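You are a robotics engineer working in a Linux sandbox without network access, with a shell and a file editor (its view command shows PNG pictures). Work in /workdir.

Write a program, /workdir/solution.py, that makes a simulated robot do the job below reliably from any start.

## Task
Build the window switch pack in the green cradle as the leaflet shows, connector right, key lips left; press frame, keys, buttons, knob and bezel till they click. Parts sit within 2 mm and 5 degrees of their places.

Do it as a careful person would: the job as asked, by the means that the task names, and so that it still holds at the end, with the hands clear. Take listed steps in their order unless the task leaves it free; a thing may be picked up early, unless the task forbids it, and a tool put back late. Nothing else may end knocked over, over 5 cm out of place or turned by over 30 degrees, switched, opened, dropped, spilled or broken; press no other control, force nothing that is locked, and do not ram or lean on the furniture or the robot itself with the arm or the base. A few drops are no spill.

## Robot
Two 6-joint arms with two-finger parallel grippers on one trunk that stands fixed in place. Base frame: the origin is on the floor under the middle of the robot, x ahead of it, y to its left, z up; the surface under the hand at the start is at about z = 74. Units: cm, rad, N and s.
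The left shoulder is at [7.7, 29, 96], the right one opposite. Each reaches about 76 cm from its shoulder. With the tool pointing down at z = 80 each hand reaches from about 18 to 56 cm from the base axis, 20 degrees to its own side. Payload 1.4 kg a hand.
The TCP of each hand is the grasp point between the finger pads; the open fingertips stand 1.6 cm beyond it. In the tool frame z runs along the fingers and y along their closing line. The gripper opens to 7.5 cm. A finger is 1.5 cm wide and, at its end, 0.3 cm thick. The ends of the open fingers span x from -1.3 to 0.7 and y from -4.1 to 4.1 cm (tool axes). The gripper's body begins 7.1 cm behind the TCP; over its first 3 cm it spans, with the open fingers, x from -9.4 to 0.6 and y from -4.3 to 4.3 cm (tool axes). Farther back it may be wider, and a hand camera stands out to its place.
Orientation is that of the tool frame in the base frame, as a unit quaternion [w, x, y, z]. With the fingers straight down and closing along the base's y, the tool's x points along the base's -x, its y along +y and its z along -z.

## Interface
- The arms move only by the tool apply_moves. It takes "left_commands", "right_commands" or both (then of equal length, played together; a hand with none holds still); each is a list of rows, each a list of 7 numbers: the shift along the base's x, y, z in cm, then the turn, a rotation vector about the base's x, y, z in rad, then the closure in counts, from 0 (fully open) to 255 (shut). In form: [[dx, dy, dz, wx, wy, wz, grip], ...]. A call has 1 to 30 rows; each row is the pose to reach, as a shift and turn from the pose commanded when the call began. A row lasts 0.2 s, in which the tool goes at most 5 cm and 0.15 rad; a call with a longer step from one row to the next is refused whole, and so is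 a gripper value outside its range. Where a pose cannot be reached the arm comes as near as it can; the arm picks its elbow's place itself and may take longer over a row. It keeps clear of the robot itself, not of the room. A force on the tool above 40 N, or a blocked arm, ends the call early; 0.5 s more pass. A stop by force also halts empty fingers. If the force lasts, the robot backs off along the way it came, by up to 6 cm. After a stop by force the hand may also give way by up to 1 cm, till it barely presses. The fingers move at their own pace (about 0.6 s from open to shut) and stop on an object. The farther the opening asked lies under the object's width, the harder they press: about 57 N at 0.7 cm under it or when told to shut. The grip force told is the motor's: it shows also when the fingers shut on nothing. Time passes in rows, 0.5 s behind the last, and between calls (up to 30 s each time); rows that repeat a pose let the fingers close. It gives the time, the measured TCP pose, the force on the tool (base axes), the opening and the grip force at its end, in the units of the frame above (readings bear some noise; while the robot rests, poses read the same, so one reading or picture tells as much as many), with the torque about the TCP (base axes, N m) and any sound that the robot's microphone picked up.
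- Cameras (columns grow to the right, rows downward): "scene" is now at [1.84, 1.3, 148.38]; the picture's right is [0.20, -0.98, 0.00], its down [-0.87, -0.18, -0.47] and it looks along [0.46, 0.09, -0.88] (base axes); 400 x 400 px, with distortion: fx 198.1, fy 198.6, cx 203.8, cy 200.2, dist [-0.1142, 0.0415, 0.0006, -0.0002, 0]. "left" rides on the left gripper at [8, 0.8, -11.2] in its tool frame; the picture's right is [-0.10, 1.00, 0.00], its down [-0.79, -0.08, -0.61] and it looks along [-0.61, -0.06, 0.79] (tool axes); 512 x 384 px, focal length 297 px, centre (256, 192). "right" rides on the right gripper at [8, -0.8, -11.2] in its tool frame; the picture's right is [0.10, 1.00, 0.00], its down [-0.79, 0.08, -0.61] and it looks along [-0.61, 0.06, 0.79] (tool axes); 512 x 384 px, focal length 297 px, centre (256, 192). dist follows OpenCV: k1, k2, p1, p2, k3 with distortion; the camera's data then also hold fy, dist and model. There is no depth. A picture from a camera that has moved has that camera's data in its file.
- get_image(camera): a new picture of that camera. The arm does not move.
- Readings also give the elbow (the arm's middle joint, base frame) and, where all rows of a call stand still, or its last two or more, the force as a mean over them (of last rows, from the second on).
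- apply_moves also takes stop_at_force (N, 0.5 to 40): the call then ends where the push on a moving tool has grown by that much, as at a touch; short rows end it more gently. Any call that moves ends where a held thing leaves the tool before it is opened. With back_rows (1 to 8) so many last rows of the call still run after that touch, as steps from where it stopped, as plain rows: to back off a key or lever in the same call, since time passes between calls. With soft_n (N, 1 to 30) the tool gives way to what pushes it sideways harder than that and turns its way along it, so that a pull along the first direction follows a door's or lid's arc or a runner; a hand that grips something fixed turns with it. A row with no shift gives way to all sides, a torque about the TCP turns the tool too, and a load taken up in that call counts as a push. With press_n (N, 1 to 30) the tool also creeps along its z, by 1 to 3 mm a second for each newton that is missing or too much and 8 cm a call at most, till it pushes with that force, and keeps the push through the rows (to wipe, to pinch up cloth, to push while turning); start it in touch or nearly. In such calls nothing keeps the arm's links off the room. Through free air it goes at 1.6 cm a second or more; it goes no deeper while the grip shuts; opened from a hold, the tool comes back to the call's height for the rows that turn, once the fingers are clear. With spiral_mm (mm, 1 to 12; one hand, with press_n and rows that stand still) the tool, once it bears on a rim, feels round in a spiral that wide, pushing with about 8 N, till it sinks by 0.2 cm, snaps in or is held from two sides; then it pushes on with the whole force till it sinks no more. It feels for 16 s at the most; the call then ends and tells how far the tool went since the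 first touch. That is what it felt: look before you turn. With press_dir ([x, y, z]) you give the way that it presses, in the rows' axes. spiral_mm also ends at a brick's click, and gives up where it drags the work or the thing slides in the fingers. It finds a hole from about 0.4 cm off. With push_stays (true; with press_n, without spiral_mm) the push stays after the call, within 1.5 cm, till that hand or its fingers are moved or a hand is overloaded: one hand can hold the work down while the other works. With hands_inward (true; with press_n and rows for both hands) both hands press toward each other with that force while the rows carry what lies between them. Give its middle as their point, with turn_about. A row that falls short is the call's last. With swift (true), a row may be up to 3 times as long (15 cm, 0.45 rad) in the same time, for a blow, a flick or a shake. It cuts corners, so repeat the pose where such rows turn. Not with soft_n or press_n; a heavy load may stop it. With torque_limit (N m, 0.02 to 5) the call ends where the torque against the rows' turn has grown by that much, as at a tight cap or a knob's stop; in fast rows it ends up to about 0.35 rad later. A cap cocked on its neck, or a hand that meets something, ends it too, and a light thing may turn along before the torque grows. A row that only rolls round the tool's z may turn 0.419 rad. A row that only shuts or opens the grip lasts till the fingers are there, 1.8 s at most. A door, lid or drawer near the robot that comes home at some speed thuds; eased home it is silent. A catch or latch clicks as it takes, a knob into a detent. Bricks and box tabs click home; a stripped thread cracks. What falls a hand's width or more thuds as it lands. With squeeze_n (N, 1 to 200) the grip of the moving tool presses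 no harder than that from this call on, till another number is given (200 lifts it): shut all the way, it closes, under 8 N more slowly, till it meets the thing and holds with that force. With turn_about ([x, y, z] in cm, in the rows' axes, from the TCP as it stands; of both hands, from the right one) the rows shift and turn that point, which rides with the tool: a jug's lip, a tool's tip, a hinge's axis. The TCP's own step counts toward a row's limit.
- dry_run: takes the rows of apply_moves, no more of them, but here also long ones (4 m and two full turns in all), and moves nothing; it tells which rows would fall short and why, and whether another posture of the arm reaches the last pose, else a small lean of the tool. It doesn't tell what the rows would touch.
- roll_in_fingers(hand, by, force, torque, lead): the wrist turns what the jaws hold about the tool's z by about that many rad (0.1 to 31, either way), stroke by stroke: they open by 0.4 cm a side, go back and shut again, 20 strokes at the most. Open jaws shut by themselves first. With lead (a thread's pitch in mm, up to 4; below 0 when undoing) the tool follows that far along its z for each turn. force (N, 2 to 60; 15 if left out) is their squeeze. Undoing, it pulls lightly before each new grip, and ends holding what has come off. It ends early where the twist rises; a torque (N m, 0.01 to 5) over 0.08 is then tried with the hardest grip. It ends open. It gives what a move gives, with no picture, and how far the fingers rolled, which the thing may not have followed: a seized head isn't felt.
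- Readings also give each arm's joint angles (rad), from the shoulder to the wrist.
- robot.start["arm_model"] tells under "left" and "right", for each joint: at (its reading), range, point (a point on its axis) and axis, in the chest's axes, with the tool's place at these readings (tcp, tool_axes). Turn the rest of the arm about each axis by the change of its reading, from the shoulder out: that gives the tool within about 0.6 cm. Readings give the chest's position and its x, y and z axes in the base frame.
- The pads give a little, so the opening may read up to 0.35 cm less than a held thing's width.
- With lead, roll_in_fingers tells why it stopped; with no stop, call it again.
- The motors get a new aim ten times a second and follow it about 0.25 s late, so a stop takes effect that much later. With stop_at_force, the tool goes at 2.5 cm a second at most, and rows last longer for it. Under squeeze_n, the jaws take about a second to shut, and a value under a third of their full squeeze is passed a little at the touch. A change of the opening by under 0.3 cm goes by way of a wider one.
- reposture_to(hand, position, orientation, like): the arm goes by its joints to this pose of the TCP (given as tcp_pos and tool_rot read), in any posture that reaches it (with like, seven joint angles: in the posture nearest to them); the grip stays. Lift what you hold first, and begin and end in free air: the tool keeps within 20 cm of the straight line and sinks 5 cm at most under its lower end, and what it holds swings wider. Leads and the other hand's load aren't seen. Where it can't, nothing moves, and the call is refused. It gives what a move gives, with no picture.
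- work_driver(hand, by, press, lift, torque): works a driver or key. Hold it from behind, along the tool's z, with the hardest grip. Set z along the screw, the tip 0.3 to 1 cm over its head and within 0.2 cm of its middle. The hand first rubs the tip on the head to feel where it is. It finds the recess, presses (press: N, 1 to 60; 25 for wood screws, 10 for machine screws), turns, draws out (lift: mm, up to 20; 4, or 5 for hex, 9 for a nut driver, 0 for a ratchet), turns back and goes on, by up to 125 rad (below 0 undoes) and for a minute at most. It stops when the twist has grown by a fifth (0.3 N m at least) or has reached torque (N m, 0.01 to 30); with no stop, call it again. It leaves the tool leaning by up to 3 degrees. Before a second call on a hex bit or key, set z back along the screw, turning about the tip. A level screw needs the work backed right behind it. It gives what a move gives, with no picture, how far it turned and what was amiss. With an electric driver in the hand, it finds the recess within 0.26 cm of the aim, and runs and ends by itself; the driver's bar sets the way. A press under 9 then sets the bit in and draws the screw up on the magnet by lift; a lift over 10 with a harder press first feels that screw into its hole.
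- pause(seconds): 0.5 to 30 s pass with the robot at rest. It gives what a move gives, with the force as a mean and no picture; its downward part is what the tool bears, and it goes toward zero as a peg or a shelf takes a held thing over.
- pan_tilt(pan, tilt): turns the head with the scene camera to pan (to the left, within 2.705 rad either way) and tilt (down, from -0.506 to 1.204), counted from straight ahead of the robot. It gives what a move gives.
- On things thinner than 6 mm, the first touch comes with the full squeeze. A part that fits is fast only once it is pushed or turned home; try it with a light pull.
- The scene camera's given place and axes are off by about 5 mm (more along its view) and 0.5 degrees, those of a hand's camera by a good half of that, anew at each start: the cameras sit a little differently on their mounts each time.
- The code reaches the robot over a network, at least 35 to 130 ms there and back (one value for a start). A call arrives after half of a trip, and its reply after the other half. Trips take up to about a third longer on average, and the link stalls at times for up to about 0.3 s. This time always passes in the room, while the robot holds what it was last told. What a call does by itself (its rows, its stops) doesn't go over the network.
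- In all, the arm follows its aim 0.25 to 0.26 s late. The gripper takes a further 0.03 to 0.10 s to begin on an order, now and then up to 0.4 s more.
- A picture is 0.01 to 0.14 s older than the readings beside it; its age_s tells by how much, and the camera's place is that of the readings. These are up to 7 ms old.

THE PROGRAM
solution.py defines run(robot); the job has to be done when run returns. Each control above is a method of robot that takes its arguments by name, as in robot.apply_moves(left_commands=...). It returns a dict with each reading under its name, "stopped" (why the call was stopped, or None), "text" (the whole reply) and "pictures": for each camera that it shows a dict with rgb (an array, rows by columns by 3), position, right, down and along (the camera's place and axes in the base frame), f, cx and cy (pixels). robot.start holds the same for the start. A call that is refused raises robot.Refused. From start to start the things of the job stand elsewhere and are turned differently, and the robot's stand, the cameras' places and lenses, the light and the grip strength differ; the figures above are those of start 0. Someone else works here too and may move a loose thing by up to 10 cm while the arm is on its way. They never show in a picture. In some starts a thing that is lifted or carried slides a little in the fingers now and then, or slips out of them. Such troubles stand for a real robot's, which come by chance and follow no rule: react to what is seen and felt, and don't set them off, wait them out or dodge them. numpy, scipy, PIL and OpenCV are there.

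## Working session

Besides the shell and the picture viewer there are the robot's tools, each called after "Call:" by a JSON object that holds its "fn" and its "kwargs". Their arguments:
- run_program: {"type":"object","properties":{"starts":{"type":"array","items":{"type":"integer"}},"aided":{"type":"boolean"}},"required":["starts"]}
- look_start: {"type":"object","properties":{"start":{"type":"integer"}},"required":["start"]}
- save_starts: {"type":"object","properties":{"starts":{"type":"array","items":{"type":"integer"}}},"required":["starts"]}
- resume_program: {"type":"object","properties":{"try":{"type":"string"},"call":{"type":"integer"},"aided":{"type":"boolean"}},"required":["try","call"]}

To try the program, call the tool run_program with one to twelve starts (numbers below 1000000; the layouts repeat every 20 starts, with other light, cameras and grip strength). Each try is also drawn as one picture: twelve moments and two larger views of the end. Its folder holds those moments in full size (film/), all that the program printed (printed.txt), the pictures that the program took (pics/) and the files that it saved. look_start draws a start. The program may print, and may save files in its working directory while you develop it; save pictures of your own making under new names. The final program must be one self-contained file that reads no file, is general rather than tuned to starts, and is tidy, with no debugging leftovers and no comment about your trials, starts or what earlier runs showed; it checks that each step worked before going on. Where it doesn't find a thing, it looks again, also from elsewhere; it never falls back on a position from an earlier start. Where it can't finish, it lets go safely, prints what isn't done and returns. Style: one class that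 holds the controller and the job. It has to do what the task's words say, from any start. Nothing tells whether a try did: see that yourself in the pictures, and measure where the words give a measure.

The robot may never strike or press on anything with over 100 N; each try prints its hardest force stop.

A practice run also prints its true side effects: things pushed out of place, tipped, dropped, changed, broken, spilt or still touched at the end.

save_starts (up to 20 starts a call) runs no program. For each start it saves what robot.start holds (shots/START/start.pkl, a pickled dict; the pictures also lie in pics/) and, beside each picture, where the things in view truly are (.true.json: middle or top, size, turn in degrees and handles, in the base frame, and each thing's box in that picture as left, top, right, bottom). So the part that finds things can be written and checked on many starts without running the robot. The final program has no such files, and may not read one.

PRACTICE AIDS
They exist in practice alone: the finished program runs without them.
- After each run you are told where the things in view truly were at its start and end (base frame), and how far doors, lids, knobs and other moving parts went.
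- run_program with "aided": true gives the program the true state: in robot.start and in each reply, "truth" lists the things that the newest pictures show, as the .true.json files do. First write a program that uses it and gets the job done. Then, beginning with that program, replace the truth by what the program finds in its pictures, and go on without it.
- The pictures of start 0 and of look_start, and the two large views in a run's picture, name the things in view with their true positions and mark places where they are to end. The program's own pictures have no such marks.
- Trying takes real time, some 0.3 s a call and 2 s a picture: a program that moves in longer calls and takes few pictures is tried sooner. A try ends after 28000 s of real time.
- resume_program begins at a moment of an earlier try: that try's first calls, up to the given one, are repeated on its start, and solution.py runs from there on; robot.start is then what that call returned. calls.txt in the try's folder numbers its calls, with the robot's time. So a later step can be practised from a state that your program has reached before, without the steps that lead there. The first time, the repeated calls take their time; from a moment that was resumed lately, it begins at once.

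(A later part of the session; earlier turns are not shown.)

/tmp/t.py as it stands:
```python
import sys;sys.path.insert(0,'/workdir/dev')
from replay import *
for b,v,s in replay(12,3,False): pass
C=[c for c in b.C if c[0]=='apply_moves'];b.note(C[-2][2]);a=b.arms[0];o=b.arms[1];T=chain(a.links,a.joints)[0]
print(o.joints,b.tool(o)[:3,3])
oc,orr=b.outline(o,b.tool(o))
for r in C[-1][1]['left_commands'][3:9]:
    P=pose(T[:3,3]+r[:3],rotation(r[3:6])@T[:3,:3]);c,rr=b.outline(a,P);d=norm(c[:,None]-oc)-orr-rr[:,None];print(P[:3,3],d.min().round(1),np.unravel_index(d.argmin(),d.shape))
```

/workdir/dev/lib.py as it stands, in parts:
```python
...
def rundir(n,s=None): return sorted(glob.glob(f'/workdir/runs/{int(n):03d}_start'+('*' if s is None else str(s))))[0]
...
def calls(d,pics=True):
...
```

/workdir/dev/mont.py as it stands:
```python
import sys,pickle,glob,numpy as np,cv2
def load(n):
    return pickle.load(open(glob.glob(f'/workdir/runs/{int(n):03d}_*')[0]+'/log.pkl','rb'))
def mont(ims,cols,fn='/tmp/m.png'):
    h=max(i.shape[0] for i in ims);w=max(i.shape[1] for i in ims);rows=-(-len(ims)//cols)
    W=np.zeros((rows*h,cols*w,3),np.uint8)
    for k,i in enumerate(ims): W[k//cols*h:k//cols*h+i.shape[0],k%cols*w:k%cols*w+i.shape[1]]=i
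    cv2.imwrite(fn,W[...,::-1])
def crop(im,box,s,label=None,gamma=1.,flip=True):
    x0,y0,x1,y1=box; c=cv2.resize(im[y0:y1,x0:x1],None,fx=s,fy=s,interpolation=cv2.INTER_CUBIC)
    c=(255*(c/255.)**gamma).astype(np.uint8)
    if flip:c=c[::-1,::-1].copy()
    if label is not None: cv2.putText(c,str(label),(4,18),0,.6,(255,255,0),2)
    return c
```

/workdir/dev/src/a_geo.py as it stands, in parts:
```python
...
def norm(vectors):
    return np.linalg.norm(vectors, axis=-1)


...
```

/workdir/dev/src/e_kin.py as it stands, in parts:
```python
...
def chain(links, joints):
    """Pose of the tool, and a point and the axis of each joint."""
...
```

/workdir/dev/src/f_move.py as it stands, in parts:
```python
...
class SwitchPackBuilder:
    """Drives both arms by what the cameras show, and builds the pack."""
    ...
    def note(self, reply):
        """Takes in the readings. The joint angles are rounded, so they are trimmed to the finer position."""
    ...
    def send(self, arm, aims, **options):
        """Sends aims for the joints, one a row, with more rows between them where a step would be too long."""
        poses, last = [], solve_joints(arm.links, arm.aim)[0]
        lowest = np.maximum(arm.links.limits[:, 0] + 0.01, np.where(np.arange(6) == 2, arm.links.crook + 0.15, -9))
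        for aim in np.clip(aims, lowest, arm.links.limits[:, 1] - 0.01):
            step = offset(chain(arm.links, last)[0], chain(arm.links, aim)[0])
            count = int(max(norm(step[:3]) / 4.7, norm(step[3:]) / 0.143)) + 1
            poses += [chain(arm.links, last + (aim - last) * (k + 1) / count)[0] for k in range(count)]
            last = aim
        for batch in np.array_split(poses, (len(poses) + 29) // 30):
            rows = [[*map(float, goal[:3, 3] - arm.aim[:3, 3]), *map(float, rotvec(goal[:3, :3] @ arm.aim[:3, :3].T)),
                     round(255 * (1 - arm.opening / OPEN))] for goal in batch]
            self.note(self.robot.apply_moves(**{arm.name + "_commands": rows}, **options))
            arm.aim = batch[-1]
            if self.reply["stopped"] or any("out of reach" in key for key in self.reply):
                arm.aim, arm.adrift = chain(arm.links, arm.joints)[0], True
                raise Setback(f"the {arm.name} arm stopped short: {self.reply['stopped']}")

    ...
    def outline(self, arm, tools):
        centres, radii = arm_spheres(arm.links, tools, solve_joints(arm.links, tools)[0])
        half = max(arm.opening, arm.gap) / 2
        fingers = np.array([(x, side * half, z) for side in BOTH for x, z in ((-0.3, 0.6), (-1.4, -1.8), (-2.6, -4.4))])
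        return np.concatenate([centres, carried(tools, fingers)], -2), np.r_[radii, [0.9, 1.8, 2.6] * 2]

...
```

```bash
cd /workdir/runs; grep -E "^(=====|BUILT|   !)" 015_start4/log.txt | cut -c1-120 | sed 's/apply_moves//' | paste -sd' ' | sed 's/=====/\n/g' | cut -c1-170; echo; grep -A14 "===== frame" 015_start4/log.txt | grep -E "press|sunk"; echo; tail -32 015_start10/log.txt | cut -c1-330|head -28; echo; sed -n '/===== pad/,$p' 015_start0/log.txt | grep -v settle | cut -c1-300 | head -40
```

```text
 housing 24 BUILT housing [ 0.2  0.   0.3  0.4 -0.   0.3] 0.75 ([53.9, 11.2, 75.7], -45.0, 0, [74.8, 76.6]) 
 board 73 BUILT board [-1.   0.   0.4  0.1 -0.  -0.7] 0.85 ([53.3, 11.7, 75.5], -45.0, 0, [75.4, 75.6]) 
 pad 124 BUILT pad [-0.3  0.8  0.1 -0.3 -0.  -0.3] 0.9 ([53.5, 11.7, 75.8], -45.0, 0, [75.6, 76.0]) 
 frame 172    ! 207  {'heard': 'snap'} BUILT frame [-0.2  0.2  0.3  0.3 -0.   0.2] 0.78 ([53.4, 11.7, 76.7], -45.0, 0, [76.0, 77.4]) 
 pusher 214 BUILT pusher [ 0.1  0.  -0.8  0.8 -0.8  2.7] 0.84 ([52.7, 13.9, 77.0], 136.0, 0, [76.0, 78.0]) 
 pusher 248 BUILT pusher [ 0.2 -0.2 -0.7 -0.2 -1.1  0.8] 0.84 ([51.0, 12.3, 77.0], 45.0, 0, [76.0, 78.0]) 
 pusher 288 BUILT pusher [ 0.6  0.2 -0.9  0.2  0.3  2.4] 0.84 ([55.8, 11.0, 77.0], 45.0, 0, [76.0, 78.0]) 
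 pusher 326 BUILT pusher [ 2.5  0.1 -0.2  0.5  2.  -0.4] 0.6 ([54.8, 8.6, 77.2], 135.0, 135, [76.2, 78.2]) 
 silver key 375    ! 405  {'heard': 'snap'} BUILT silver key [-0.5  0.7  0.4  4.8  1.8 -1.4] 0.63 ([52.6, 14.1, 77.5], -46.0, 0, [76.6, 78.5]) 
 silver key 412    ! 455  {'heard': 'snap'} BUILT silver key [ 0.5  0.3 -0.4  2.2  1.4  0. ] 0.63 ([50.9, 12.3, 77.5], -45.0, 0, [76.6, 78.5]) 
 black key 462    ! 485  {'heard': 'snap'} BUILT black key [ 0.1  0.2 -0.2  3.2  0.2 -0.1] 0.57 ([55.6, 11.1, 77.5], -45.0, 0, [76.6, 78.5]) 
 black key 492    ! 535  {'heard': 'snap'} BUILT black key [-0.4  0.2 -0.1  1.6  4.8 -1.6] 0.66 ([53.9, 9.4, 77.5], -45.0, 0, [76.6, 78.5]) 
 red button 542    ! 574  {'heard': 'snap'} BUILT red button [-0.4  0.2  0.3 -0.6 -2.5  0.1] 0.78 ([48.4, 14.8, 77.5], 136.0, 0, [76.7, 78.2]) 
 knob 581    ! 609  {'heard': 'snap'} BUILT knob [-1.5  1.   1.1  0.4  1.6 -0.4] 0.84 ([50.1, 16.5, 77.7], -13.0, 0, [76.7, 78.8]) 
 green button 616    ! 654  {'heard': 'snap, pop'} BUILT green button [ 0.2  0.   0.2 -0.7 -0.1 -0.2] 0.75 ([56.7, 6.7, 77.5], -44.0, 0, [76.7, 78.2]) 
 blue button 661    ! 684  {'heard': 'snap'} BUILT blue button [-0.3 -0.2  0.1 -0.2 -0.4 -0.2] 0.89 ([58.4, 8.4, 77.5], -135.0, 0, [76.7, 78.2]) 
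 bezel 691


 look#15 t=39.0 cpu=0.7 l[ 0.3  0.3  0.   0.1 -0.1  0.1] *cra0.11 rac0.34 pus0.00 gre0.04 bez0.09 blu0.08 sil0.01 pad0.19 kno0.14
 look#17 t=42.0 cpu=0.7 l[ 0.1 -0.3 -0.1 -0.1 -0.1  0. ] *cra0.92 bez0.38 pad0.15
   - lost bezel@[11.1 10.7  0.2]-180/0 s0.38x260
   - lost pad@[-3.5 18.5  2.6]-1/10 s0.15x107
   + new pad@[40.4 -1.3  0.3]-118/6 s0.75x77 e0.00 m0.00
   + new pusher@[10.9 -9.5 -0. ]100/0 s0.99x38 e0.72 m1.50
   stock cpu=1.8
 look#19 t=48.3 cpu=0.5 l[ 0.7 -0.5 -0.2  0.1 -0.2  0.1] *cra0.85 rai0.57
   stock cpu=0.9
 look#21 t=54.1 cpu=0.3 l[ 0.3 -0.6 -0.1 -0.1  0.  -0.1] *cra0.95 rai0.25
   + new bezel@[11.1 10.9  0. ]-180/0 s0.91x226 e0.00 m0.00
   + new black key@[ 10.7 -18.9   0.9]-15/90 s0.79x24 e0.79 m2.31
   stock cpu=1.5
 look#23 t=59.3 cpu=0.3 l[-0.1 -0.3  0.2  0.1  0.1  0.1] *cra0.93 rai0.53
   stock cpu=0.5
===== housing 23
plan housing@[-22.2  10.2   0.2]1/1 s0.97x29 ('right', 21, 1.2, False)
   ! 24 apply_moves {'right hand out of reach, approached as far as the arm can': 'row 12 (row 12: the arm would meet the other arm; short by 2.2 cm and 0.105 rad)', 'the right upper arm leant on something, up to 10 N': ''}
SETBACK the right arm stopped short: None
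plan housing@[-22.2  10.2   0.2]1/1 s0.97x29 ('right', 21, 1.2, False)
   ! 26 apply_moves {'right hand out of reach, approached as far as the arm can': 'row 1 (row 1: the arm would meet the other arm; short by 0.6 cm and 0.017 rad)', 'the right upper arm leant on something, up to 5 N': ''}
SETBACK the right arm stopped short: None
plan housing@[-22.2  10.2   0.2]1/1 s0.97x29 ('right', 21, 1.2, False)
   ! 27 reposture_to {'the right upper arm leant on something, up to 5 N': ''}
   ! 28 apply_moves {'right hand out of reach, approached as far as the arm can': 'row 1 (row 1: the arm would meet the other arm; short by 0.6 cm and 0.017 rad)', 'the right upper arm leant on something, up to 5 N': ''}
SETBACK the right arm stopped short: None
Traceback (most recent call last):
  File "solution.py", line 1806, in run

===== pad 95
plan pad@[-18.1  -8.6   1.4]-4/0 s0.96x204 ('left', 25, 0.7, False)
 look#97 t=156.4 cpu=0.2 l[ 0.6 -0.4 -0.1 -0.2  0.1 -0. ] *pad0.86
   stock cpu=2.6
 look#103 t=167.5 cpu=0.2 l[ 0.4 -0.4  0.1 -0.2 -0.  -0. ] *pad0.59 held[-0.3 -0.1  0.8  1.4  0.2 -0. ]
 look#104 t=167.5 cpu=0.2 l[ 0.5 -0.3  0.2 -0.2 -0.1 -0. ] *pad0.60 held[-0.   0.   0.   0.1  0.   0. ]
gap 4.27 4.44
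 look#107 t=171.8 cpu=0.6 l[-0.7 -0.5 -0.1 -0.3  0.3  0.2] r[-0.7 -0.2  0.5 -0.1 -0.  -0. ] *cra0.89 *hou0.79 *pad0.53 held[ 0.4  0.  -0.3  0.1 -0.1 -0. ]
 look#109 t=171.8 cpu=0.6 l[-0.7 -0.5 -0.1 -0.3  0.3  0.2] r[-0.8 -0.2  0.5 -0.1  0.  -0. ] *cra0.88 *hou0.79 *pad0.53 held[ 0. -0. -0. -0. -0. -0.]
 look#112 t=175.8 cpu=0.5 l[-0.8 -0.   0.1 -0.4  0.3  0.1] r[-0.7 -0.1  0.9 -0.1 -0.   0. ] *cra0.86 *hou0.76 *pad0.70 held[-0.1 -0.   0.1  0.1  0.1  0. ]
 look#118 t=181.2 cpu=0.6 l[-0.3 -0.4  0.5 -0.4  0.4  0.2] r[-0.7 -0.2  1.  -0.1 -0.   0. ] *cra0.86 *hou0.71 *pad0.68 held[ 0. -0.  0.  0. -0.  0.]
 look#124 t=186.7 cpu=0.5 l[-0.3 -0.5  0.4 -0.4  0.4  0.1] r[-0.7 -0.2  1.  -0.2 -0.   0. ] *cra0.85 *hou0.74 *pad0.69 held[-0.  -0.   0.  -0.1 -0.  -0. ]
 look#130 t=192.2 cpu=0.5 l[-0.4 -0.5  0.6 -0.4  0.4  0.2] r[-1.2 -0.2  0.9 -0.2 -0.   0. ] *cra0.85 *hou0.76 *pad0.68 held[-0. -0. -0.  0. -0. -0.]
 look#136 t=197.7 cpu=0.6 l[-0.2 -0.2  0.7 -0.5  0.5  0.2] r[-1.  -0.2  1.  -0.2 -0.1 -0. ] *cra0.85 *hou0.76 *pad0.71 held[-0.  0.  0.  0.  0. -0.]
 look#139 t=199.7 cpu=0.6 l[-0.  -0.5  0.3 -0.5  0.6  0.2] r[-0.9 -0.2  0.9 -0.2 -0.1 -0. ] *cra0.85 *hou0.75 *pad0.67 held[ 0.1 -0.  -0.1 -0.1 -0.1  0. ]
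sunk [-1.9 -0.9  7.8 -0.7  0.9 -0. ]
press 1 142 [-0.5 -2.4  7.1 -0.3  0.3 -0.2] 7.6
 look#144 t=205.1 cpu=0.6 l[-1.  -1.1  0.7 -0.4  0.3  0.4] r[-1.   0.3  1.  -0.  -0.1  0. ] boa0.46 *pad0.70 held[-0.1  0.1  0.1  0.1  0.1 -0. ]
seen [ 0.1 -0.1  7.4 -0.4  0.1  0.2] ([49.9, 8.1, 76.5], -45.0, 1, [76.3, 76.8])
 look#148 t=209.4 cpu=0.6 l[-0.4 -0.6 -0.2 -0.2  0.2  0.1] r[-0.7  0.3  1.2 -0.1 -0.2 -0. ] *pad0.92
BUILT pad [-0.1  0.6 -0.2 -0.1 -0.2 -0.3] 0.92 ([49.9, 8.1, 75.8], -45.0, 0, [75.6, 76.0])
===== frame 148
 look#150 t=213.6 cpu=0.2 r[ 0.9 -0.2 -1.   0.1 -0.2  0. ] 
   + new pusher@[26.2 -9.9 -0. ]36/0 s0.95x42 e0.74 m0.85
   + new black key@[16.4 -4.  -0. ]-30/0 s0.83x65 e0.69 m2.71
   stock cpu=2.8
 look#152 t=219.9 cpu=0.1 l[ 0.7 -1.1 -0.6 -0.1 -0.1 -0.1] 
   + new rails@[-21.   -3.6   0.1]180/1 s0.86x260 e0.00 m0.00
   stock cpu=1.4
 look#154 t=223.6 cpu=0.1 r[ 0.5 -0.7 -1.1  0.1 -0.4  0.1] bez0.54
   stock cpu=0.9
 look#156 t=228.1 cpu=0.1 l[-0.2  1.2  1.9  0.8 -0.5  0.2] 
   stock cpu=0.7
 look#158 t=232.8 cpu=0.1 l[-0.7 -0.8 -0.1  0.  -0.1 -0.1] 
   stock cpu=0.4
 look#160 t=235.9 cpu=0.3 r[-0.7  0.6  0.5  0.2 -0.   0.1] 
   + new knob@[ 13.6 -16.7   0. ]70/0 s0.78x29 e0.78 m1.12
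   stock cpu=1.5
 look#162 t=243.9 cpu=0.0 l[-0. -0.  0. -0.  0. -0.] 
   stock cpu=0.5
```

```bash
cd /workdir/runs; sed -n '/===== pusher 326/,/===== silver/p' 015_start4/log.txt | cut -c1-200 | tail -24; cd ../dev; S=260 G=0.7 python3 show.py 15 4 340::3 364::3 371::3 375:fra:6 535:fra:6 657::4
```

```text
plan pusher@[ -7.9 -21.   -0. ]60/0 s0.80x35 ('left', 30, 1.0, False)
 look#345 t=467.3 cpu=0.3 l[ 1.2 -0.3 -1.4 -0.1  0.  -0. ] *pus0.94
   + new rest@[-20.9 -16.5  -0. ]-180/0 s0.72x52 e0.00 m0.00
   + new green button@[ 16.6 -21.6  -0. ]110/0 s0.98x17 e0.80 m2.16
   stock cpu=1.4
   settle#346 [-0.5 -0.8  0.6] 0.5
   settle#347 [-0.  -0.5  0.6] 0.2
 look#351 t=477.2 cpu=0.3 l[ 1.4 -0.6 -0.9 -0.3 -0.  -0.1] *pus0.98 held[ 0.1 -0.1  0.3  0.2 -0.1  0.1]
gap 0.66 0.8
 look#355 t=485.5 cpu=0.6 l[-0.4  0.3  0.1 -0.1 -0.   0.1] r[ 0.5  1.   0.4  0.2 -0.1 -0. ] *cra0.87 *pus0.49 *fra0.63 held[ 2.7 -0.3 -1.6  0.4 -0.2  0.2]
 look#357 t=485.5 cpu=0.6 l[-0.3  0.4 -0.  -0.1 -0.1  0.1] r[ 0.4  0.8  0.3  0.2 -0.1 -0. ] *cra0.87 *pus0.75 *fra0.62 held[ 0.3 -0.1 -0.8  1.1  6.  -1.5]
   settle#358 [ 0.5 -1.  -0.2] 2 [-0.4  0.3 -1.6] 0.3
 look#362 t=491.4 cpu=0.6 l[-0.4  0.3 -0.1 -0.1 -0.1  0.1] r[ 0.5  0.9  0.4  0.1 -0.1 -0. ] *cra0.85 *pus0.67 *fra0.60 held[-0.2 -0.   0.1 -0.  -0.   0. ]
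   settle#362 [-0.9 -0.4 -1.1] 1.5
   settle#362 [-0.9 -0.4 -1.1] 2 [-0.4  0.4 -1.4] 0.6
 look#366 t=494.4 cpu=0.6 l[-0.3  0.6 -0.2 -0.1 -0.1  0.1] r[ 0.4  0.8  0.4  0.1 -0.2 -0. ] *cra0.86 *pus0.69 *fra0.58 held[-0.1 -0.   0.1 -0.   0.   0. ]
   settle#366 [-0.7  0.  -1. ] 0.7
sunk [-0.3 -0.5  9.2 -0.1  0.7  0.2]
press 1 369 [ 0.7 -0.9  7.7 -0.6 -0.3 -0.2] 9.5
 look#371 t=500.2 cpu=0.6 l[ 0.6  1.7  0.1 -0.1 -0.   0. ] r[ 0.5  0.7  0.2  0.1 -0.2 -0. ] *pus0.43 fra0.55 held[-3.9 -0.   1.5 -0.3 -1.4 -0.1]
seen [-2.9 -0.1 10.5 -0.9 -1.8 -0.1] ([53.7, 9.7, 78.1], -43.0, 5, [77.1, 79.2])
 look#375 t=504.4 cpu=0.6 l[ 0.5  0.4  0.5 -0.   0.1  0. ] r[ 0.1  0.3  0.3  0.  -0.1 -0.1] *pus0.60 fra0.59
BUILT pusher [ 2.5  0.1 -0.2  0.5  2.  -0.4] 0.6 ([54.8, 8.6, 77.2], 135.0, 135, [76.2, 78.2])
===== silver key 375
```

View /tmp/m.png

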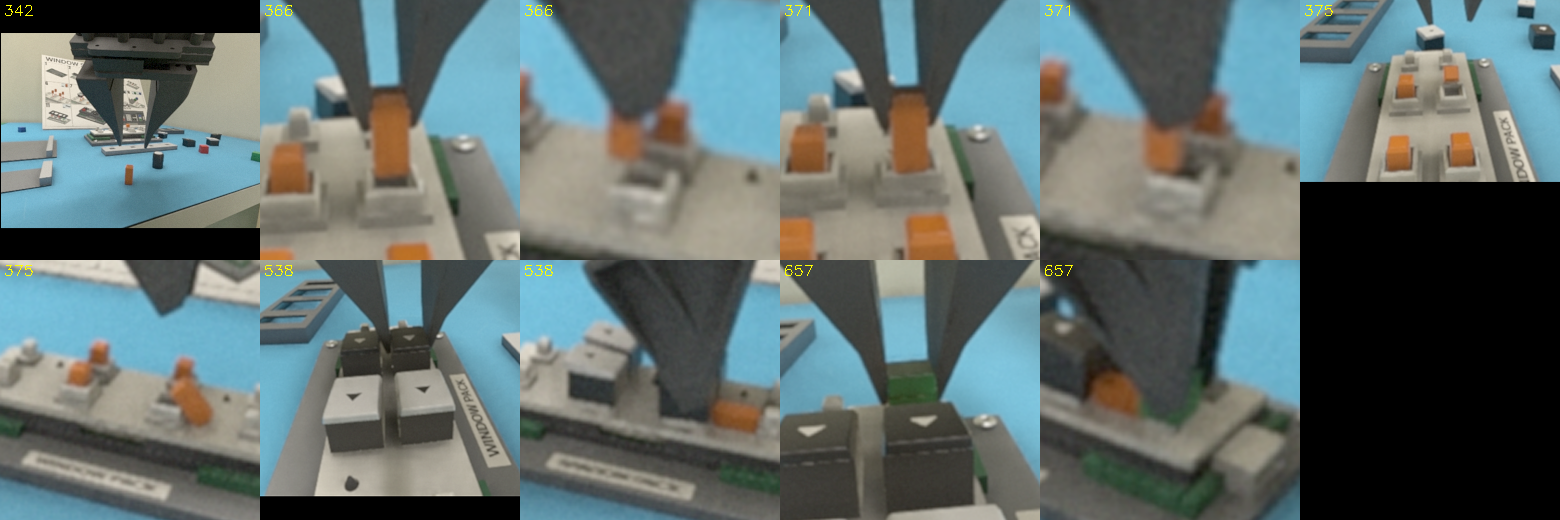

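```bash
cd /workdir/runs; sed -n '/look#162/,$p' 015_start0/log.txt | grep -v "settle\|stock\|\^\^" | cut -c1-250 | head -30; echo; sed -n '/===== bezel/,$p' 015_start1/log.txt | grep -v "settle\|stock\|\^\^" | cut -c1-150 | head -24;echo;  sed -n '/===== bezel/,$p' 015_start4/log.txt | grep -v "settle\|stock\|\^\^" | cut -c1-150 | head -24; echo; grep look 015_start10/log.txt | head -7 | cut -c1-200; cd ../dev; S=390 G=0.8 python3 show.py 15 0 150:x 152:x 154:x 156:x 158:x 160:x 162:x 164:x
```

```text
 look#162 t=243.9 cpu=0.0 l[-0. -0.  0. -0.  0. -0.] 
 look#164 t=249.8 cpu=0.2 l[-0.6 -0.2 -1.5  0.2  0.1 -0. ] 
 look#166 t=253.6 cpu=0.1 l[ 0.3  0.1 -0.7 -0.3 -0.2 -0.2] 
   + new frame@[-20.5 -15.4   1.1]-3/0 s0.80x230 e0.00 m0.00
   + new green button@[-10.2 -17.9  -0. ]71/0 s0.99x21 e0.73 m1.86
plan frame@[-20.5 -15.4   1.1]-3/0 s0.80x230 ('left', 0, 2.2, True)
   ! 167 apply_moves {'left hand out of reach, approached as far as the arm can': 'row 3 (row 3: the arm would meet the other arm; short by 0.9 cm and 0.035 rad)'}
SETBACK the left arm stopped short: None
plan frame@[-20.5 -15.4   1.1]-3/0 s0.80x230 ('left', 0, 2.2, True)
   ! 169 apply_moves {'left hand out of reach, approached as far as the arm can': 'row 1 (row 1: the arm would meet the other arm; short by 1.8 cm and 0.07 rad)'}
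SETBACK the left arm stopped short: None
plan frame@[-20.5 -15.4   1.1]-3/0 s0.80x230 ('left', 0, 2.2, True)
   ! 171 apply_moves {'left hand out of reach, approached as far as the arm can': 'row 1 (row 1: the arm would meet the other arm; short by 1.7 cm and 0.052 rad)'}
SETBACK the left arm stopped short: None
gap 6.87 4.44
Traceback (most recent call last):
  File "solution.py", line 1807, in run
    point=b.insert(plan,step);L('sunk',b.rel(arm,step))
  File "solution.py", line 1724, in insert
    self.travel(arm, target(step.entry + 1.8))
  File "solution.py", line 1089, in travel
    self.follow(arm, self.best_route(arm, target)[0], 2)
  File "solution.py", line 989, in follow
    self.send(arm, aims + aims[-1:] * rest)
  File "solution.py", line 965, in send
    self.note(self.robot.apply_moves(**{arm.name + "_commands": rows}, **options))
  File "solution.py", line 1763, in call
    out=getattr(s.r,name)(**kw); o=dict(out)

===== bezel 689
plan bezel@[ 4.2 10.  -0.1]172/1 s0.69x467 ('right', 0, 1.9, False)
 look#691 t=986.9 cpu=0.6 r[ 1.8  1.1 -0.5  0.2  0.  -0.1] res0.50 *bez0.32 pus0.00 sil0.47 bla0.47
   - lost bezel@[ 4.2 10.  -0.1]172/1 s0.32x260
SETBACK the bezel is not where it was
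 look#693 t=997.0 cpu=0.4 r[ 0.4 -0.1  0.2 -0.   0.   0. ] res0.32
 look#695 t=1004.5 cpu=0.1 r[-0.6  0.5  0.2 -0.1 -0.1  0.1] 
 look#697 t=1012.7 cpu=0.2 l[ 0.8 -0.3 -0.7 -0.1  0.  -0.1] res0.16
 look#699 t=1016.8 cpu=0.3 r[-0.6  0.2  1.9  0.2  0.   0.1] pus0.05
 look#701 t=1026.7 cpu=0.1 r[-0.   0.   0.1  0.   0.   0. ] 
 look#703 t=1031.6 cpu=0.1 l[-0.2  0.3  0.1 -0.1 -0.1 -0.1] res0.06
 look#705 t=1035.5 cpu=0.1 r[-0.4  1.1 -0.7 -0.3 -0.1 -0.1] 
 look#707 t=1040.5 cpu=0.1 r[ 0.   0.1  0.  -0.  -0.   0. ] 
 look#709 t=1044.6 cpu=0.1 l[ 2.2 -2.7 -0.5  0.1  0.1  0.1] 
 look#711 t=1047.3 cpu=0.1 r[ 0.9 -0.2 -0.3 -0.   0.1  0.2] res0.26
 look#713 t=1056.2 cpu=0.3 r[ 0.7  0.6 -1.5 -0.  -0.1  0. ] res0.37
 look#715 t=1067.5 cpu=0.1 l[ 0.  0. -0. -0. -0. -0.] 
 look#717 t=1070.4 cpu=0.4 r[ 1.1  0.8 -0.6  0.  -0.3 -0.1] res0.35
   + new bezel@[4.2 9.8 0.2]172/0 s0.70x260 e0.00 m0.00
plan bezel@[4.2 9.8 0.2]172/0 s0.70x260 ('right', 0, 1.8, False)
 look#719 t=1081.7 cpu=0.6 r[ 1.   1.2 -0.6  0.2  0.1 -0. ] res0.49 hou0.56 pus0.00 sil0.48 bla0.16 *bez0.31
   - lost bezel@[4.2 9.8 0.2]172/0 s0.31x260
SETBACK the bezel is not where it was
 look#721 t=1091.8 cpu=0.4 r[ 0.6  0.7  0.4 -0.1 -0.3 -0.1] res0.43

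===== bezel 691
plan bezel@[18.6  8.2  0.1]173/0 s0.76x520 ('left', 50, 6.0, True)
 look#693 t=960.7 cpu=0.2 l[-0.2  1.   0.9 -0.7  0.2  0.2] hou0.50 *bez0.85
 look#699 t=969.4 cpu=0.2 l[ 0.5  1.3  0.7 -0.5  0.2  0.3] *bez0.95 blu0.00 held[ 2.1 -0.2  0.4  0.2 -0.  -0.5]
 look#701 t=974.3 cpu=0.2 l[-0.3  1.1  1.  -0.1  0.2 -0.3] *bez0.90 held[ 0.  -0.1  0.   0.   0.1  0.1]
 look#705 t=980.6 cpu=0.3 l[ 0.4  0.6  1.  -0.3  0.2  0. ] *bez0.83
plan bezel@[  2.2 -19.1   0. ]165/0 s0.83x240 ('right', 15, 2.5, True)
 look#708 t=989.3 cpu=0.4 r[ 0.2  0.7  0.2 -0.2 -0.  -0.1] *bez0.43 fra0.35
SETBACK the bezel is not where it was
plan bezel@[  2.2 -19.1   0. ]165/0 s0.43x260 ('right', 10, 2.4, True)
 look#710 t=995.8 cpu=0.4 r[ 0.1  0.4 -0.  -0.3 -0.1 -0. ] *bez0.35 fra0.25
   - lost bezel@[  2.2 -19.1   0. ]165/0 s0.35x260
SETBACK the bezel is not where it was
 look#712 t=1003.8 cpu=0.3 r[ 0.   0.7 -0.  -0.2 -0.2 -0.1] 
 look#714 t=1011.6 cpu=0.2 r[-0.2 -0.2 -0.3 -0.1 -0.4  0. ] rai0.24
 look#716 t=1017.6 cpu=0.4 r[-0.8  2.3  0.5  0.1 -0.2  0.1] 
 look#718 t=1022.7 cpu=0.1 r[-0.  0. -0. -0.  0.  0.] 
 look#720 t=1026.0 cpu=0.2 l[ 4.6  4.1  2.7  0.4 -2.6 -0.8] 
 look#722 t=1034.4 cpu=0.1 r[ 0. -0. -0. -0.  0. -0.] 
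 look#724 t=1038.8 cpu=0.8 l[ 2.3 -0.7  0.2 -0.5  0.   0.1] hou0.33 sil0.30
 look#726 t=1042.3 cpu=0.4 r[-0.6  0.9  0.  -0.2 -0.2 -0.1] 
 look#729 t=1052.6 cpu=0.2 l[-0.1  2.2  0.3  0.3 -0.2  0.2] 
   + new knob@[  9.1 -21.8   0.7]-123/90 s0.72x31 e0.81 m1.35
 look#731 t=1063.3 cpu=0.1 r[-0. -0.  0. -0. -0.  0.] 

 look#7 t=10.7 cpu=0.1 r[ 0.  0. -0.  0. -0. -0.] *cra0.83
 look#9 t=21.6 cpu=0.1 r[-0.1  0.5 -0.1  0.1  0.1 -0. ] *cra0.92
 look#11 t=27.3 cpu=0.2 r[-0.1  0.6 -0.1  0.2  0.  -0.1] *cra0.92
 look#13 t=31.4 cpu=0.2 r[-0.1 -0.6  0.2 -0.3 -0.1 -0.1] *cra0.96
 look#15 t=39.0 cpu=0.7 l[ 0.3  0.3  0.   0.1 -0.1  0.1] *cra0.11 rac0.34 pus0.00 gre0.04 bez0.09 blu0.08 sil0.01 pad0.19 kno0.14
 look#17 t=42.0 cpu=0.7 l[ 0.1 -0.3 -0.1 -0.1 -0.1  0. ] *cra0.92 bez0.38 pad0.15
 look#19 t=48.3 cpu=0.5 l[ 0.7 -0.5 -0.2  0.1 -0.2  0.1] *cra0.85 rai0.57
```

View /tmp/m.png

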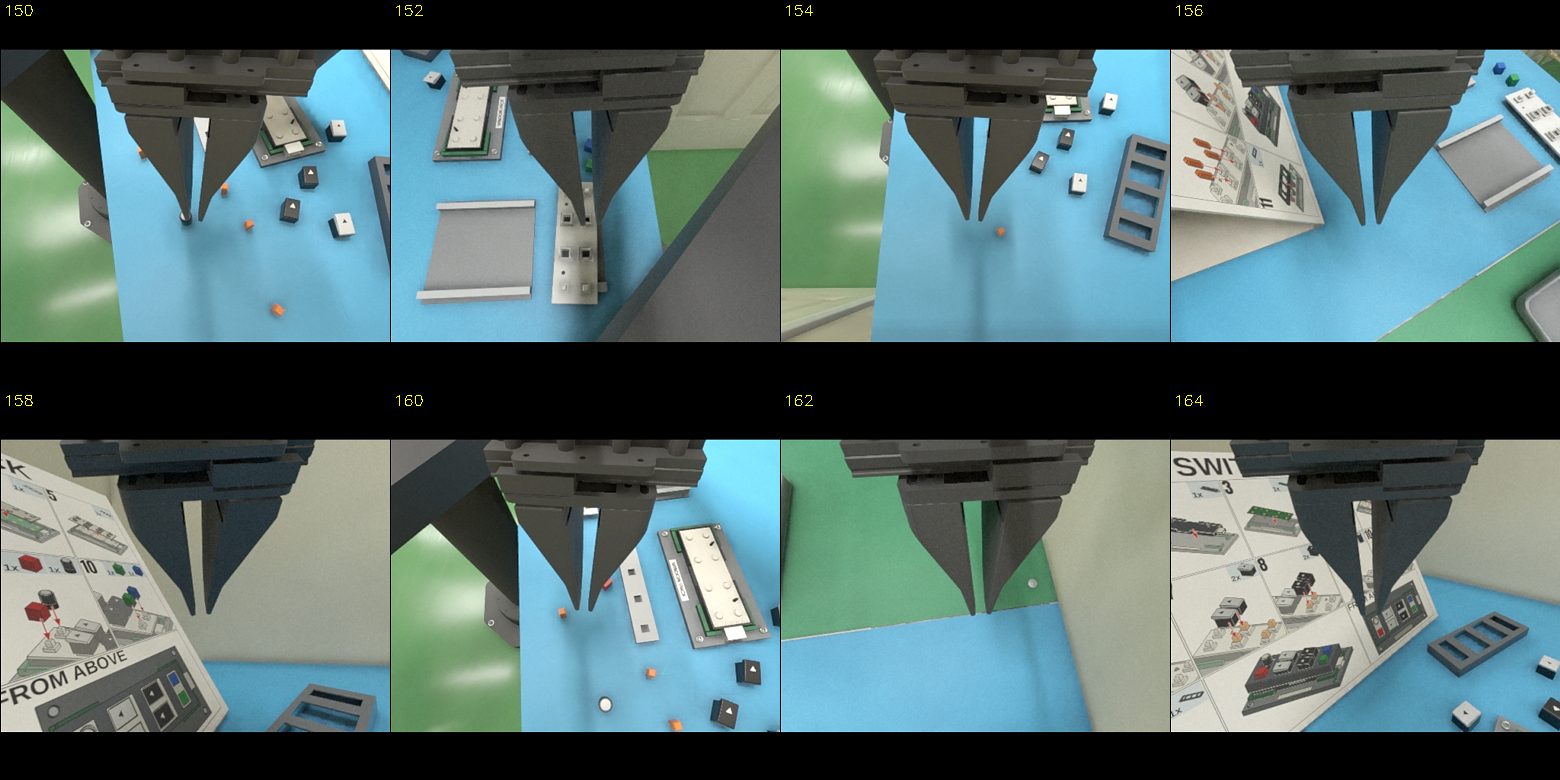

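```bash
cd /workdir/dev; cat >> lib.py <<'E'
def state(run,s,n):
    "builder with arms' readings after call n, and things of the last look"
    C=calls(rundir(run,s),False)
    class R: start=C[0][2]
    b=SwitchPackBuilder(R);b.C=C
    for c in C[1:]:
        if c[0]=='mark': b.m=c[1]
        elif c[0]!='dry_run':
            if c[2]['n']>n: b.next=c;break
            b.note(c[2])
    return b
E
cat > /tmp/a.py <<'E'
from lib import *
for s,ns in((0,(165,166,167)),(10,(23,24))):
  for n in ns:
    b=state(15,s,n);S=[]
    for a in b.arms:
        t,p,_=chain(a.links,a.joints);print(s,n,a.name,a.joints,'tcp',t[:3,3].round(),'sh',p[1].round(),'elb',p[2].round(),'wr',p[3].round());S.append(b.outline(a,t))
    d=norm(S[0][0][:,None]-S[1][0])-S[0][1][:,None]-S[1][1];print(d.min().round(1),np.unravel_index(d.argmin(),d.shape))
print(a.links.limits)
E
PYTHONPATH=. python3 /tmp/a.py; ls ../runs/015_start10/film; python3 -c "
import cv2,glob,numpy as np
cv2.imwrite('/tmp/m.png',np.hstack([cv2.resize(cv2.imread(sorted(glob.glob(f'/workdir/runs/015_start{s}/film/*.png'))[k]),(520,390)) for s,k in((0,11),(10,11),(10,-1))]))"
```

```text
00_0s.png
01_7s.png
02_7s.png
03_22s.png
04_27s.png
05_39s.png
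06_39s.png
07_48s.png
08_54s.png
09_59s.png
10_65s.png
11_67s.pngTraceback (most recent call last):
  File "/tmp/a.py", line 1, in <module>
    from lib import *
  File "/workdir/dev/lib.py", line 4, in <module>
    exec(compile(SRC,'/tmp/all.py','exec'))
    ~~~~^^^^^^^^^^^^^^^^^^^^^^^^^^^^^^^^^^^
  File "/tmp/all.py", line 10, in <module>
    import cv2
ModuleNotFoundError: No module named 'cv2'
```

View /tmp/m.png

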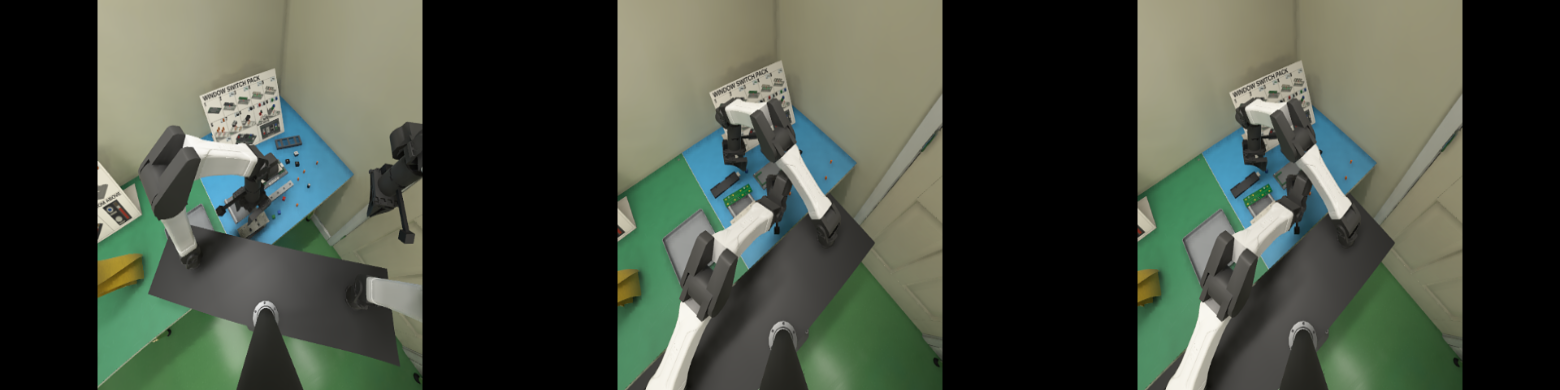

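```bash
cd /workdir/dev; cp /tmp/a.py t.py; python3 t.py
```

```text
Traceback (most recent call last):
  File "/workdir/dev/t.py", line 4, in <module>
    b=state(15,s,n);S=[]
  File "/workdir/dev/lib.py", line 40, in state
    b.note(c[2])
    ~~~~~~^^^^^^
  File "/tmp/all.py", line 927, in note
    joints, tcp = np.array(reply[arm.name + "_joint angles"])[TURNING], np.array(reply[arm.name + "_tcp_pos"])
                           ~~~~~^^^^^^^^^^^^^^^^^^^^^^^^^^^^
KeyError: 'left_joint angles'
```

```bash
cd /workdir/dev; sed -i "s/            b.note(c\[2\])$/            if c[0]!='get_image': b.note(c[2])/" lib.py; python3 t.py
```

```text
0 165 left [0.56 0.23 1.86 1.36 1.54 0.08] tcp [23. 18. 93.] sh [ 8. 29. 96.] elb [ 13.  26. 122.] wr [ 33.  13. 115.]
0 165 right [ 0.76  0.63  1.35  1.17  1.8  -1.41] tcp [41. -7. 90.] sh [  7. -29.  96.] elb [ 19. -18. 117.] wr [ 37.  -1. 113.]
3.9 (np.int64(13), np.int64(13))
0 166 left [0.56 0.23 1.86 1.36 1.54 0.08] tcp [23. 18. 93.] sh [ 8. 29. 96.] elb [ 13.  26. 122.] wr [ 33.  13. 115.]
0 166 right [ 0.76  0.63  1.35  1.17  1.8  -1.41] tcp [41. -7. 90.] sh [  7. -29.  96.] elb [ 19. -18. 117.] wr [ 37.  -1. 113.]
3.9 (np.int64(13), np.int64(13))
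0 167 left [ 0.69  0.29  1.99  1.05  1.55 -0.01] tcp [24. 15. 87.] sh [ 8. 29. 96.] elb [ 13.  24. 121.] wr [ 31.  10. 110.]
0 167 right [ 0.76  0.63  1.35  1.17  1.8  -1.41] tcp [41. -7. 90.] sh [  7. -29.  96.] elb [ 19. -18. 117.] wr [ 37.  -1. 113.]
2.3 (np.int64(13), np.int64(13))
10 23 left [1.22 1.08 1.05 0.19 2.07 0.42] tcp [ 34. -27.  82.] sh [ 7. 28. 96.] elb [ 15.   6. 109.] wr [ 23. -16. 101.]
10 23 right [-0.43  1.07  0.75  1.42  1.6  -0.3 ] tcp [ 45. -50.  85.] sh [  8. -31.  96.] elb [ 29. -40. 109.] wr [ 52. -51. 108.]
11.5 (np.int64(0), np.int64(8))
10 24 left [1.21 1.09 1.07 0.18 2.07 0.42] tcp [ 34. -26.  81.] sh [ 7. 28. 96.] elb [ 15.   6. 108.] wr [ 23. -16. 100.]
10 24 right [ 0.12  0.97  1.01  1.08  1.32 -1.  ] tcp [ 54. -24.  82.] sh [  8. -30.  96.] elb [ 30. -27. 111.] wr [ 54. -24. 107.]
7.2 (np.int64(13), np.int64(8))
[[-2.58  3.02]
 [-1.54  2.06]
 [ 0.03  3.05]
 [-1.54  1.54]
 [ 0.03  3.11]
 [-2.06  2.06]]
```

```bash
cd /workdir/dev; cat bundle.py; cat k4.py | head -30; S=520 G=0.6 python3 show.py 15 4 693:bez+ 699:bez+ 708:bez+; cp /tmp/m.png /tmp/m1.png;  S=520 G=0.6 python3 show.py 15 1 691:bez:7 691:bez:7+ 717:bez+; python3 -c "
import cv2,numpy as np
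cv2.imwrite('/tmp/m.png',np.vstack([cv2.imread('/tmp/m1.png'),cv2.imread('/tmp/m.png')]))"
```

```text
from lib import *
import lib,re,inspect,scipy.sparse as sp,scipy.linalg as sl
NAMES={'dark grey housing':'housing','green circuit board':'board','silicone key pad':'pad','white guide frame':'frame','grey trim bezel':'bezel','orange pusher':'pusher','silver window key':'silver key','black window key':'black key','red push button':'red button','green push button':'green button','blue push button':'blue button','black mirror knob':'knob'}
def edgepts(solids,like,piece):
    out=[]
    for (a,b),(c,d) in zip((e for s in solids for e in s.edges),(e for s in like for e in s.edges)):
        n=max(1,round(norm(d-c)/piece)); out.append(a+(np.arange(n)[:,None]+.5)/n*(b-a))
    return np.vstack(out)
class Model:
    "source with float literals as parameters"
    def __init__(s,name,calls,src=None):
        s.name=name; s.calls=calls; s.src=src or inspect.getsource(getattr(lib,name)); s.piece=.35 if ', 0.35)' in s.src else .45
        s.src=s.src.replace(', 0.35)',', 35e-2)')
        s.keys=sorted(set(re.findall(r'(?<![\w.])\d+\.\d+',s.src)),key=float); s.p=np.array([float(k) for k in s.keys]); s.p0=s.p.copy(); s.make()
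    def build(s,p,args):
        src=re.sub(r'(?<![\w.])\d+\.\d+',lambda m:repr(float(p[s.keys.index(m[0])])),s.src); g=dict(vars(lib)); exec(src,g); return g[s.name](*args)
    def make(s):
        s.sh={}
        for kind,args in s.calls.items():
            sh=s.build(s.p,args); d=np.array([(edgepts(s.build(s.p+1e-4*e,args).solids,sh.solids,s.piece)-sh.mids)/1e-4 for e in np.eye(len(s.p))])
            s.sh[kind]=sh,d
def bundle(items,models,reach,psig=.05,lens=True):
    "items: (view, things to probe, scene); view.cam = key for lens params"
    owner={k:m for m in models for k in m.calls}; col={};n=0;nodes={};R=[];C=[];V=[];b=[];row=0;found=[]
    def at(key,size):
        nonlocal n
        if key not in col: col[key]=n;n+=size
        return col[key]
    for m in models: at(m.name,len(m.p))
    for v,things,scene in items:
        for t in scene:
            if t.kind in owner: t.shape=owner[t.kind].sh[t.kind][0]
        for t in things:
            p=probes(v,t,scene)
            if not p or len(p.index)<4: continue
            match(p,reach);p.miss=p.shift
            if (p.score>.55).mean()<.5: continue
            found.append(p); cam=world(v);W=world(t);pts=moved(W,p.points);px,dep=project(v,pts)
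            w=np.sqrt(p.weight)/(1+(p.shift/(.3+.4*reach))**2)
            if t.kind.startswith('finger'): w=w*.5
            sl_=np.c_[p.normal*v.focal,-((px-v.centre)*p.normal).sum(1)]/dep[:,None]@cam[:3,:3].T
            blocks=[]
            for it in {id(x):x for x in lineage(t)+lineage(v)}.values():
                sg=among(it,lineage(t))-among(it,lineage(v))
                if sg and it.sigma is not None:
                    P=world(it);nodes[id(it)]=it;blocks.append((at(id(it),6),sg*np.c_[sl_@P[:3,:3],np.cross(pts-P[:3,3],sl_)@P[:3,:3]]))
            if t.kind in owner: blocks.append((col[owner[t.kind].name],np.einsum('knc,nc->nk',owner[t.kind].sh[t.kind][1][:,p.index],sl_@W[:3,:3])))
            rad=((px-v.centre)*p.normal).sum(1);r2=((px-v.centre)**2).sum(1)/v.focal**2
            blocks.append((at(('lens',v.cam),5),np.c_[rad,rad*r2,np.tanh(p.jump.mean(1)/40),p.normal]))
            for c0,J in blocks:
                R.append(np.repeat(np.arange(len(w),dtype=np.int32)+row,J.shape[1]));C.append(np.tile(np.arange(J.shape[1],dtype=np.int32)+c0,len(w)));V.append((J*w[:,None]).ravel())
            b.append(p.shift*w);row+=len(w);p.template=None
    J=sp.csr_matrix((np.concatenate(V),(np.concatenate(R),np.concatenate(C))),shape=(row,n));b=np.concatenate(b)
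    A=(J.T@J).toarray();g=J.T@b
    for key,c0 in col.items():
        if key in nodes: it=nodes[key];st=1/np.square(it.sigma);dr=offset(it.prior,it.local)
        elif key[0]=='lens': st=1/np.square([.01,.02,.3,2,2]) if lens else np.full(5,1e14);dr=0
        else: m=[m for m in models if m.name==key][0];st=np.full(len(m.p),1/psig**2);dr=m.p-m.p0
        i=np.arange(len(st))+c0;A[i,i]+=st;g[i]-=st*dr
    cov=np.linalg.inv(A);x=cov@g;sd=np.sqrt(np.diag(cov))
    for key,it in nodes.items(): c0=col[key];it.local=it.local@pose(x[c0:c0+3],x[c0+3:c0+6])
    for m in models: c0=col[m.name];m.p=m.p+x[c0:c0+len(m.p)];m.sd=sd[c0:c0+len(m.p)];m.make()
    print('rows',row,'rms',b.std().round(3),'mad',np.median(np.abs(np.concatenate([p.shift[p.score>.6] for p in found]))).round(3))
    return found,{k[1]:(x[c:c+5]*[1e3,1e3,1,1,1]).round(2) for k,c in col.items() if isinstance(k,tuple)}
def show(models):
    for m in models: print(m.name,' '.join(f'{k}>{p:.3f}'+('?' if s>.012 else '') for k,p,s in zip(m.keys,m.p,m.sd)))
def truth_pose(t):
    k=NAMES[t['name']];sh=SHAPES[k];return pose(t['centre'],(0,0,np.radians(t['yaw'])))@pose(-(sh.low+sh.high)/2)
FSRC='''def finger_shape(side):
    def ring(z,inner,thickness,front,back):
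        return [(x, side * y, z) for x, y in ((front, inner), (front, thickness), (back, thickness), (back, inner))]
    rings=[ring(1.5,-0.008,0.263,0.55,-0.76),ring(-1.17,0.093,0.734,0.551,-3.03),ring(-4.99,0.239,2.32,0.552,-6.28),ring(-7.2,0.32,2.321,0.553,-8.1)]
    return shape_of([solid(a, b, (60, 62, 62), k < 2) for k, (a, b) in enumerate(zip(rings, rings[1:]))])
'''
def all_models():
    M=[Model(k+'_shape',{k:()}) for k in('cradle','rack','rails','rest','housing','board','pad','frame','bezel','pusher','knob')]
    M.append(Model('key_shape',{'silver key':((185,188,185),(25,25,25)),'black key':((45,43,42),(195,195,190))}))
    M.append(Model('button_shape',{'red button':((185,50,45),),'green button':((55,145,75),),'blue button':((55,85,175),)}))
    return M+[Model('finger_shape',{'finger1':(1,),'finger-1':(-1,)},FSRC)]
from bundle import *
out=pickle.load(open('k1.pkl','rb'));items=[];mounts={}
for s in (0,1,3):
    V=[];T=out[s,'left']['T'];tr={}
    for h in('left','right'):
        o=out[s,h];st=pickle.load(open(rundir(10,s)+'/calls.pkl','rb'))[2];b=SwitchPackBuilder(Record(start=st));G=b.arms[h=='right'].given_mount
        inv=node(inverse(G)@G,sigma=None)
        fm=node(inverse(G),sigma=[.3,.3,.3,.004,.004,.004]);fm.local=inverse(o['D'][0]['M']);mounts[s,h]=fm
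        for d in o['D']:
            v=picture_view({**d['pic'],'rgb':cv2.imread(d['pic']['file'])[...,::-1]});v.local=v.prior=d['H']@d['M'];v.sigma=[1,1,1,.05,.05,.05];v.usable[290:]=0;v.cam=(s,h);v.d=d
            hand=node(d['H']);full=v.usable.copy();v.usable*=~silhouettes(v,[node(pose((0,sd*d['gap']/2,0)),hand,f) for sd,f in zip(BOTH,FINGERS)],6);V.append(v)
            if len(V)%3==0:
                w=Record(**vars(v));w.local=np.eye(4);w.sigma=None;w.usable=full
                f=[node(pose((0,sd*round(d['gap']/.6)*.3,0)),fm,f,kind=f'finger{sd}') for sd,f in zip(BOTH,FINGERS)];items.append((w,f,f))
            for t in d['truth']:
                if t['name'] in NAMES and t['tilt']==0: tr[str(t['centre'])]=t
    things=[node(T,shape=SHAPES['cradle'],kind='cradle')]
    for k,p in [(k,T@pose(p)) for k,p in dict(rack=(.4,-10,-.7),rails=(-21.1,-4,-.7),rest=(-20.6,-16.45,-.7)).items()]+[(NAMES[t['name']],truth_pose(t)) for t in tr.values()]:
        p[2,3]=74 if p[2,3]<74.3 else p[2,3]
        things.append(node(p,shape=SHAPES[k],kind=k,sigma=[1,1,.002 if p[2,3]==74 else .1,.0005,.0005,.05]))
    good=things[:1]
    for t in things[1:]:
        vis=sorted([v for v in V if sample(v.usable,project(v,moved(t.local,box_corners(t.shape)))[0]).mean()>.7],key=lambda v:norm(v.local[:3,3]-t.local[:3,3]))[:8]
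        if not vis: continue
        r=fit([(v,t) for v in vis],[t],things,(8,4,2,1.5))
        for v in vis: vars(v).pop('slopes',0)
        if r.share.mean()>.55: good.append(t)
        print(t.kind,r.share.mean().round(2),end='; ')
    print()
    items+=[(v,good,things) for v in V]
```

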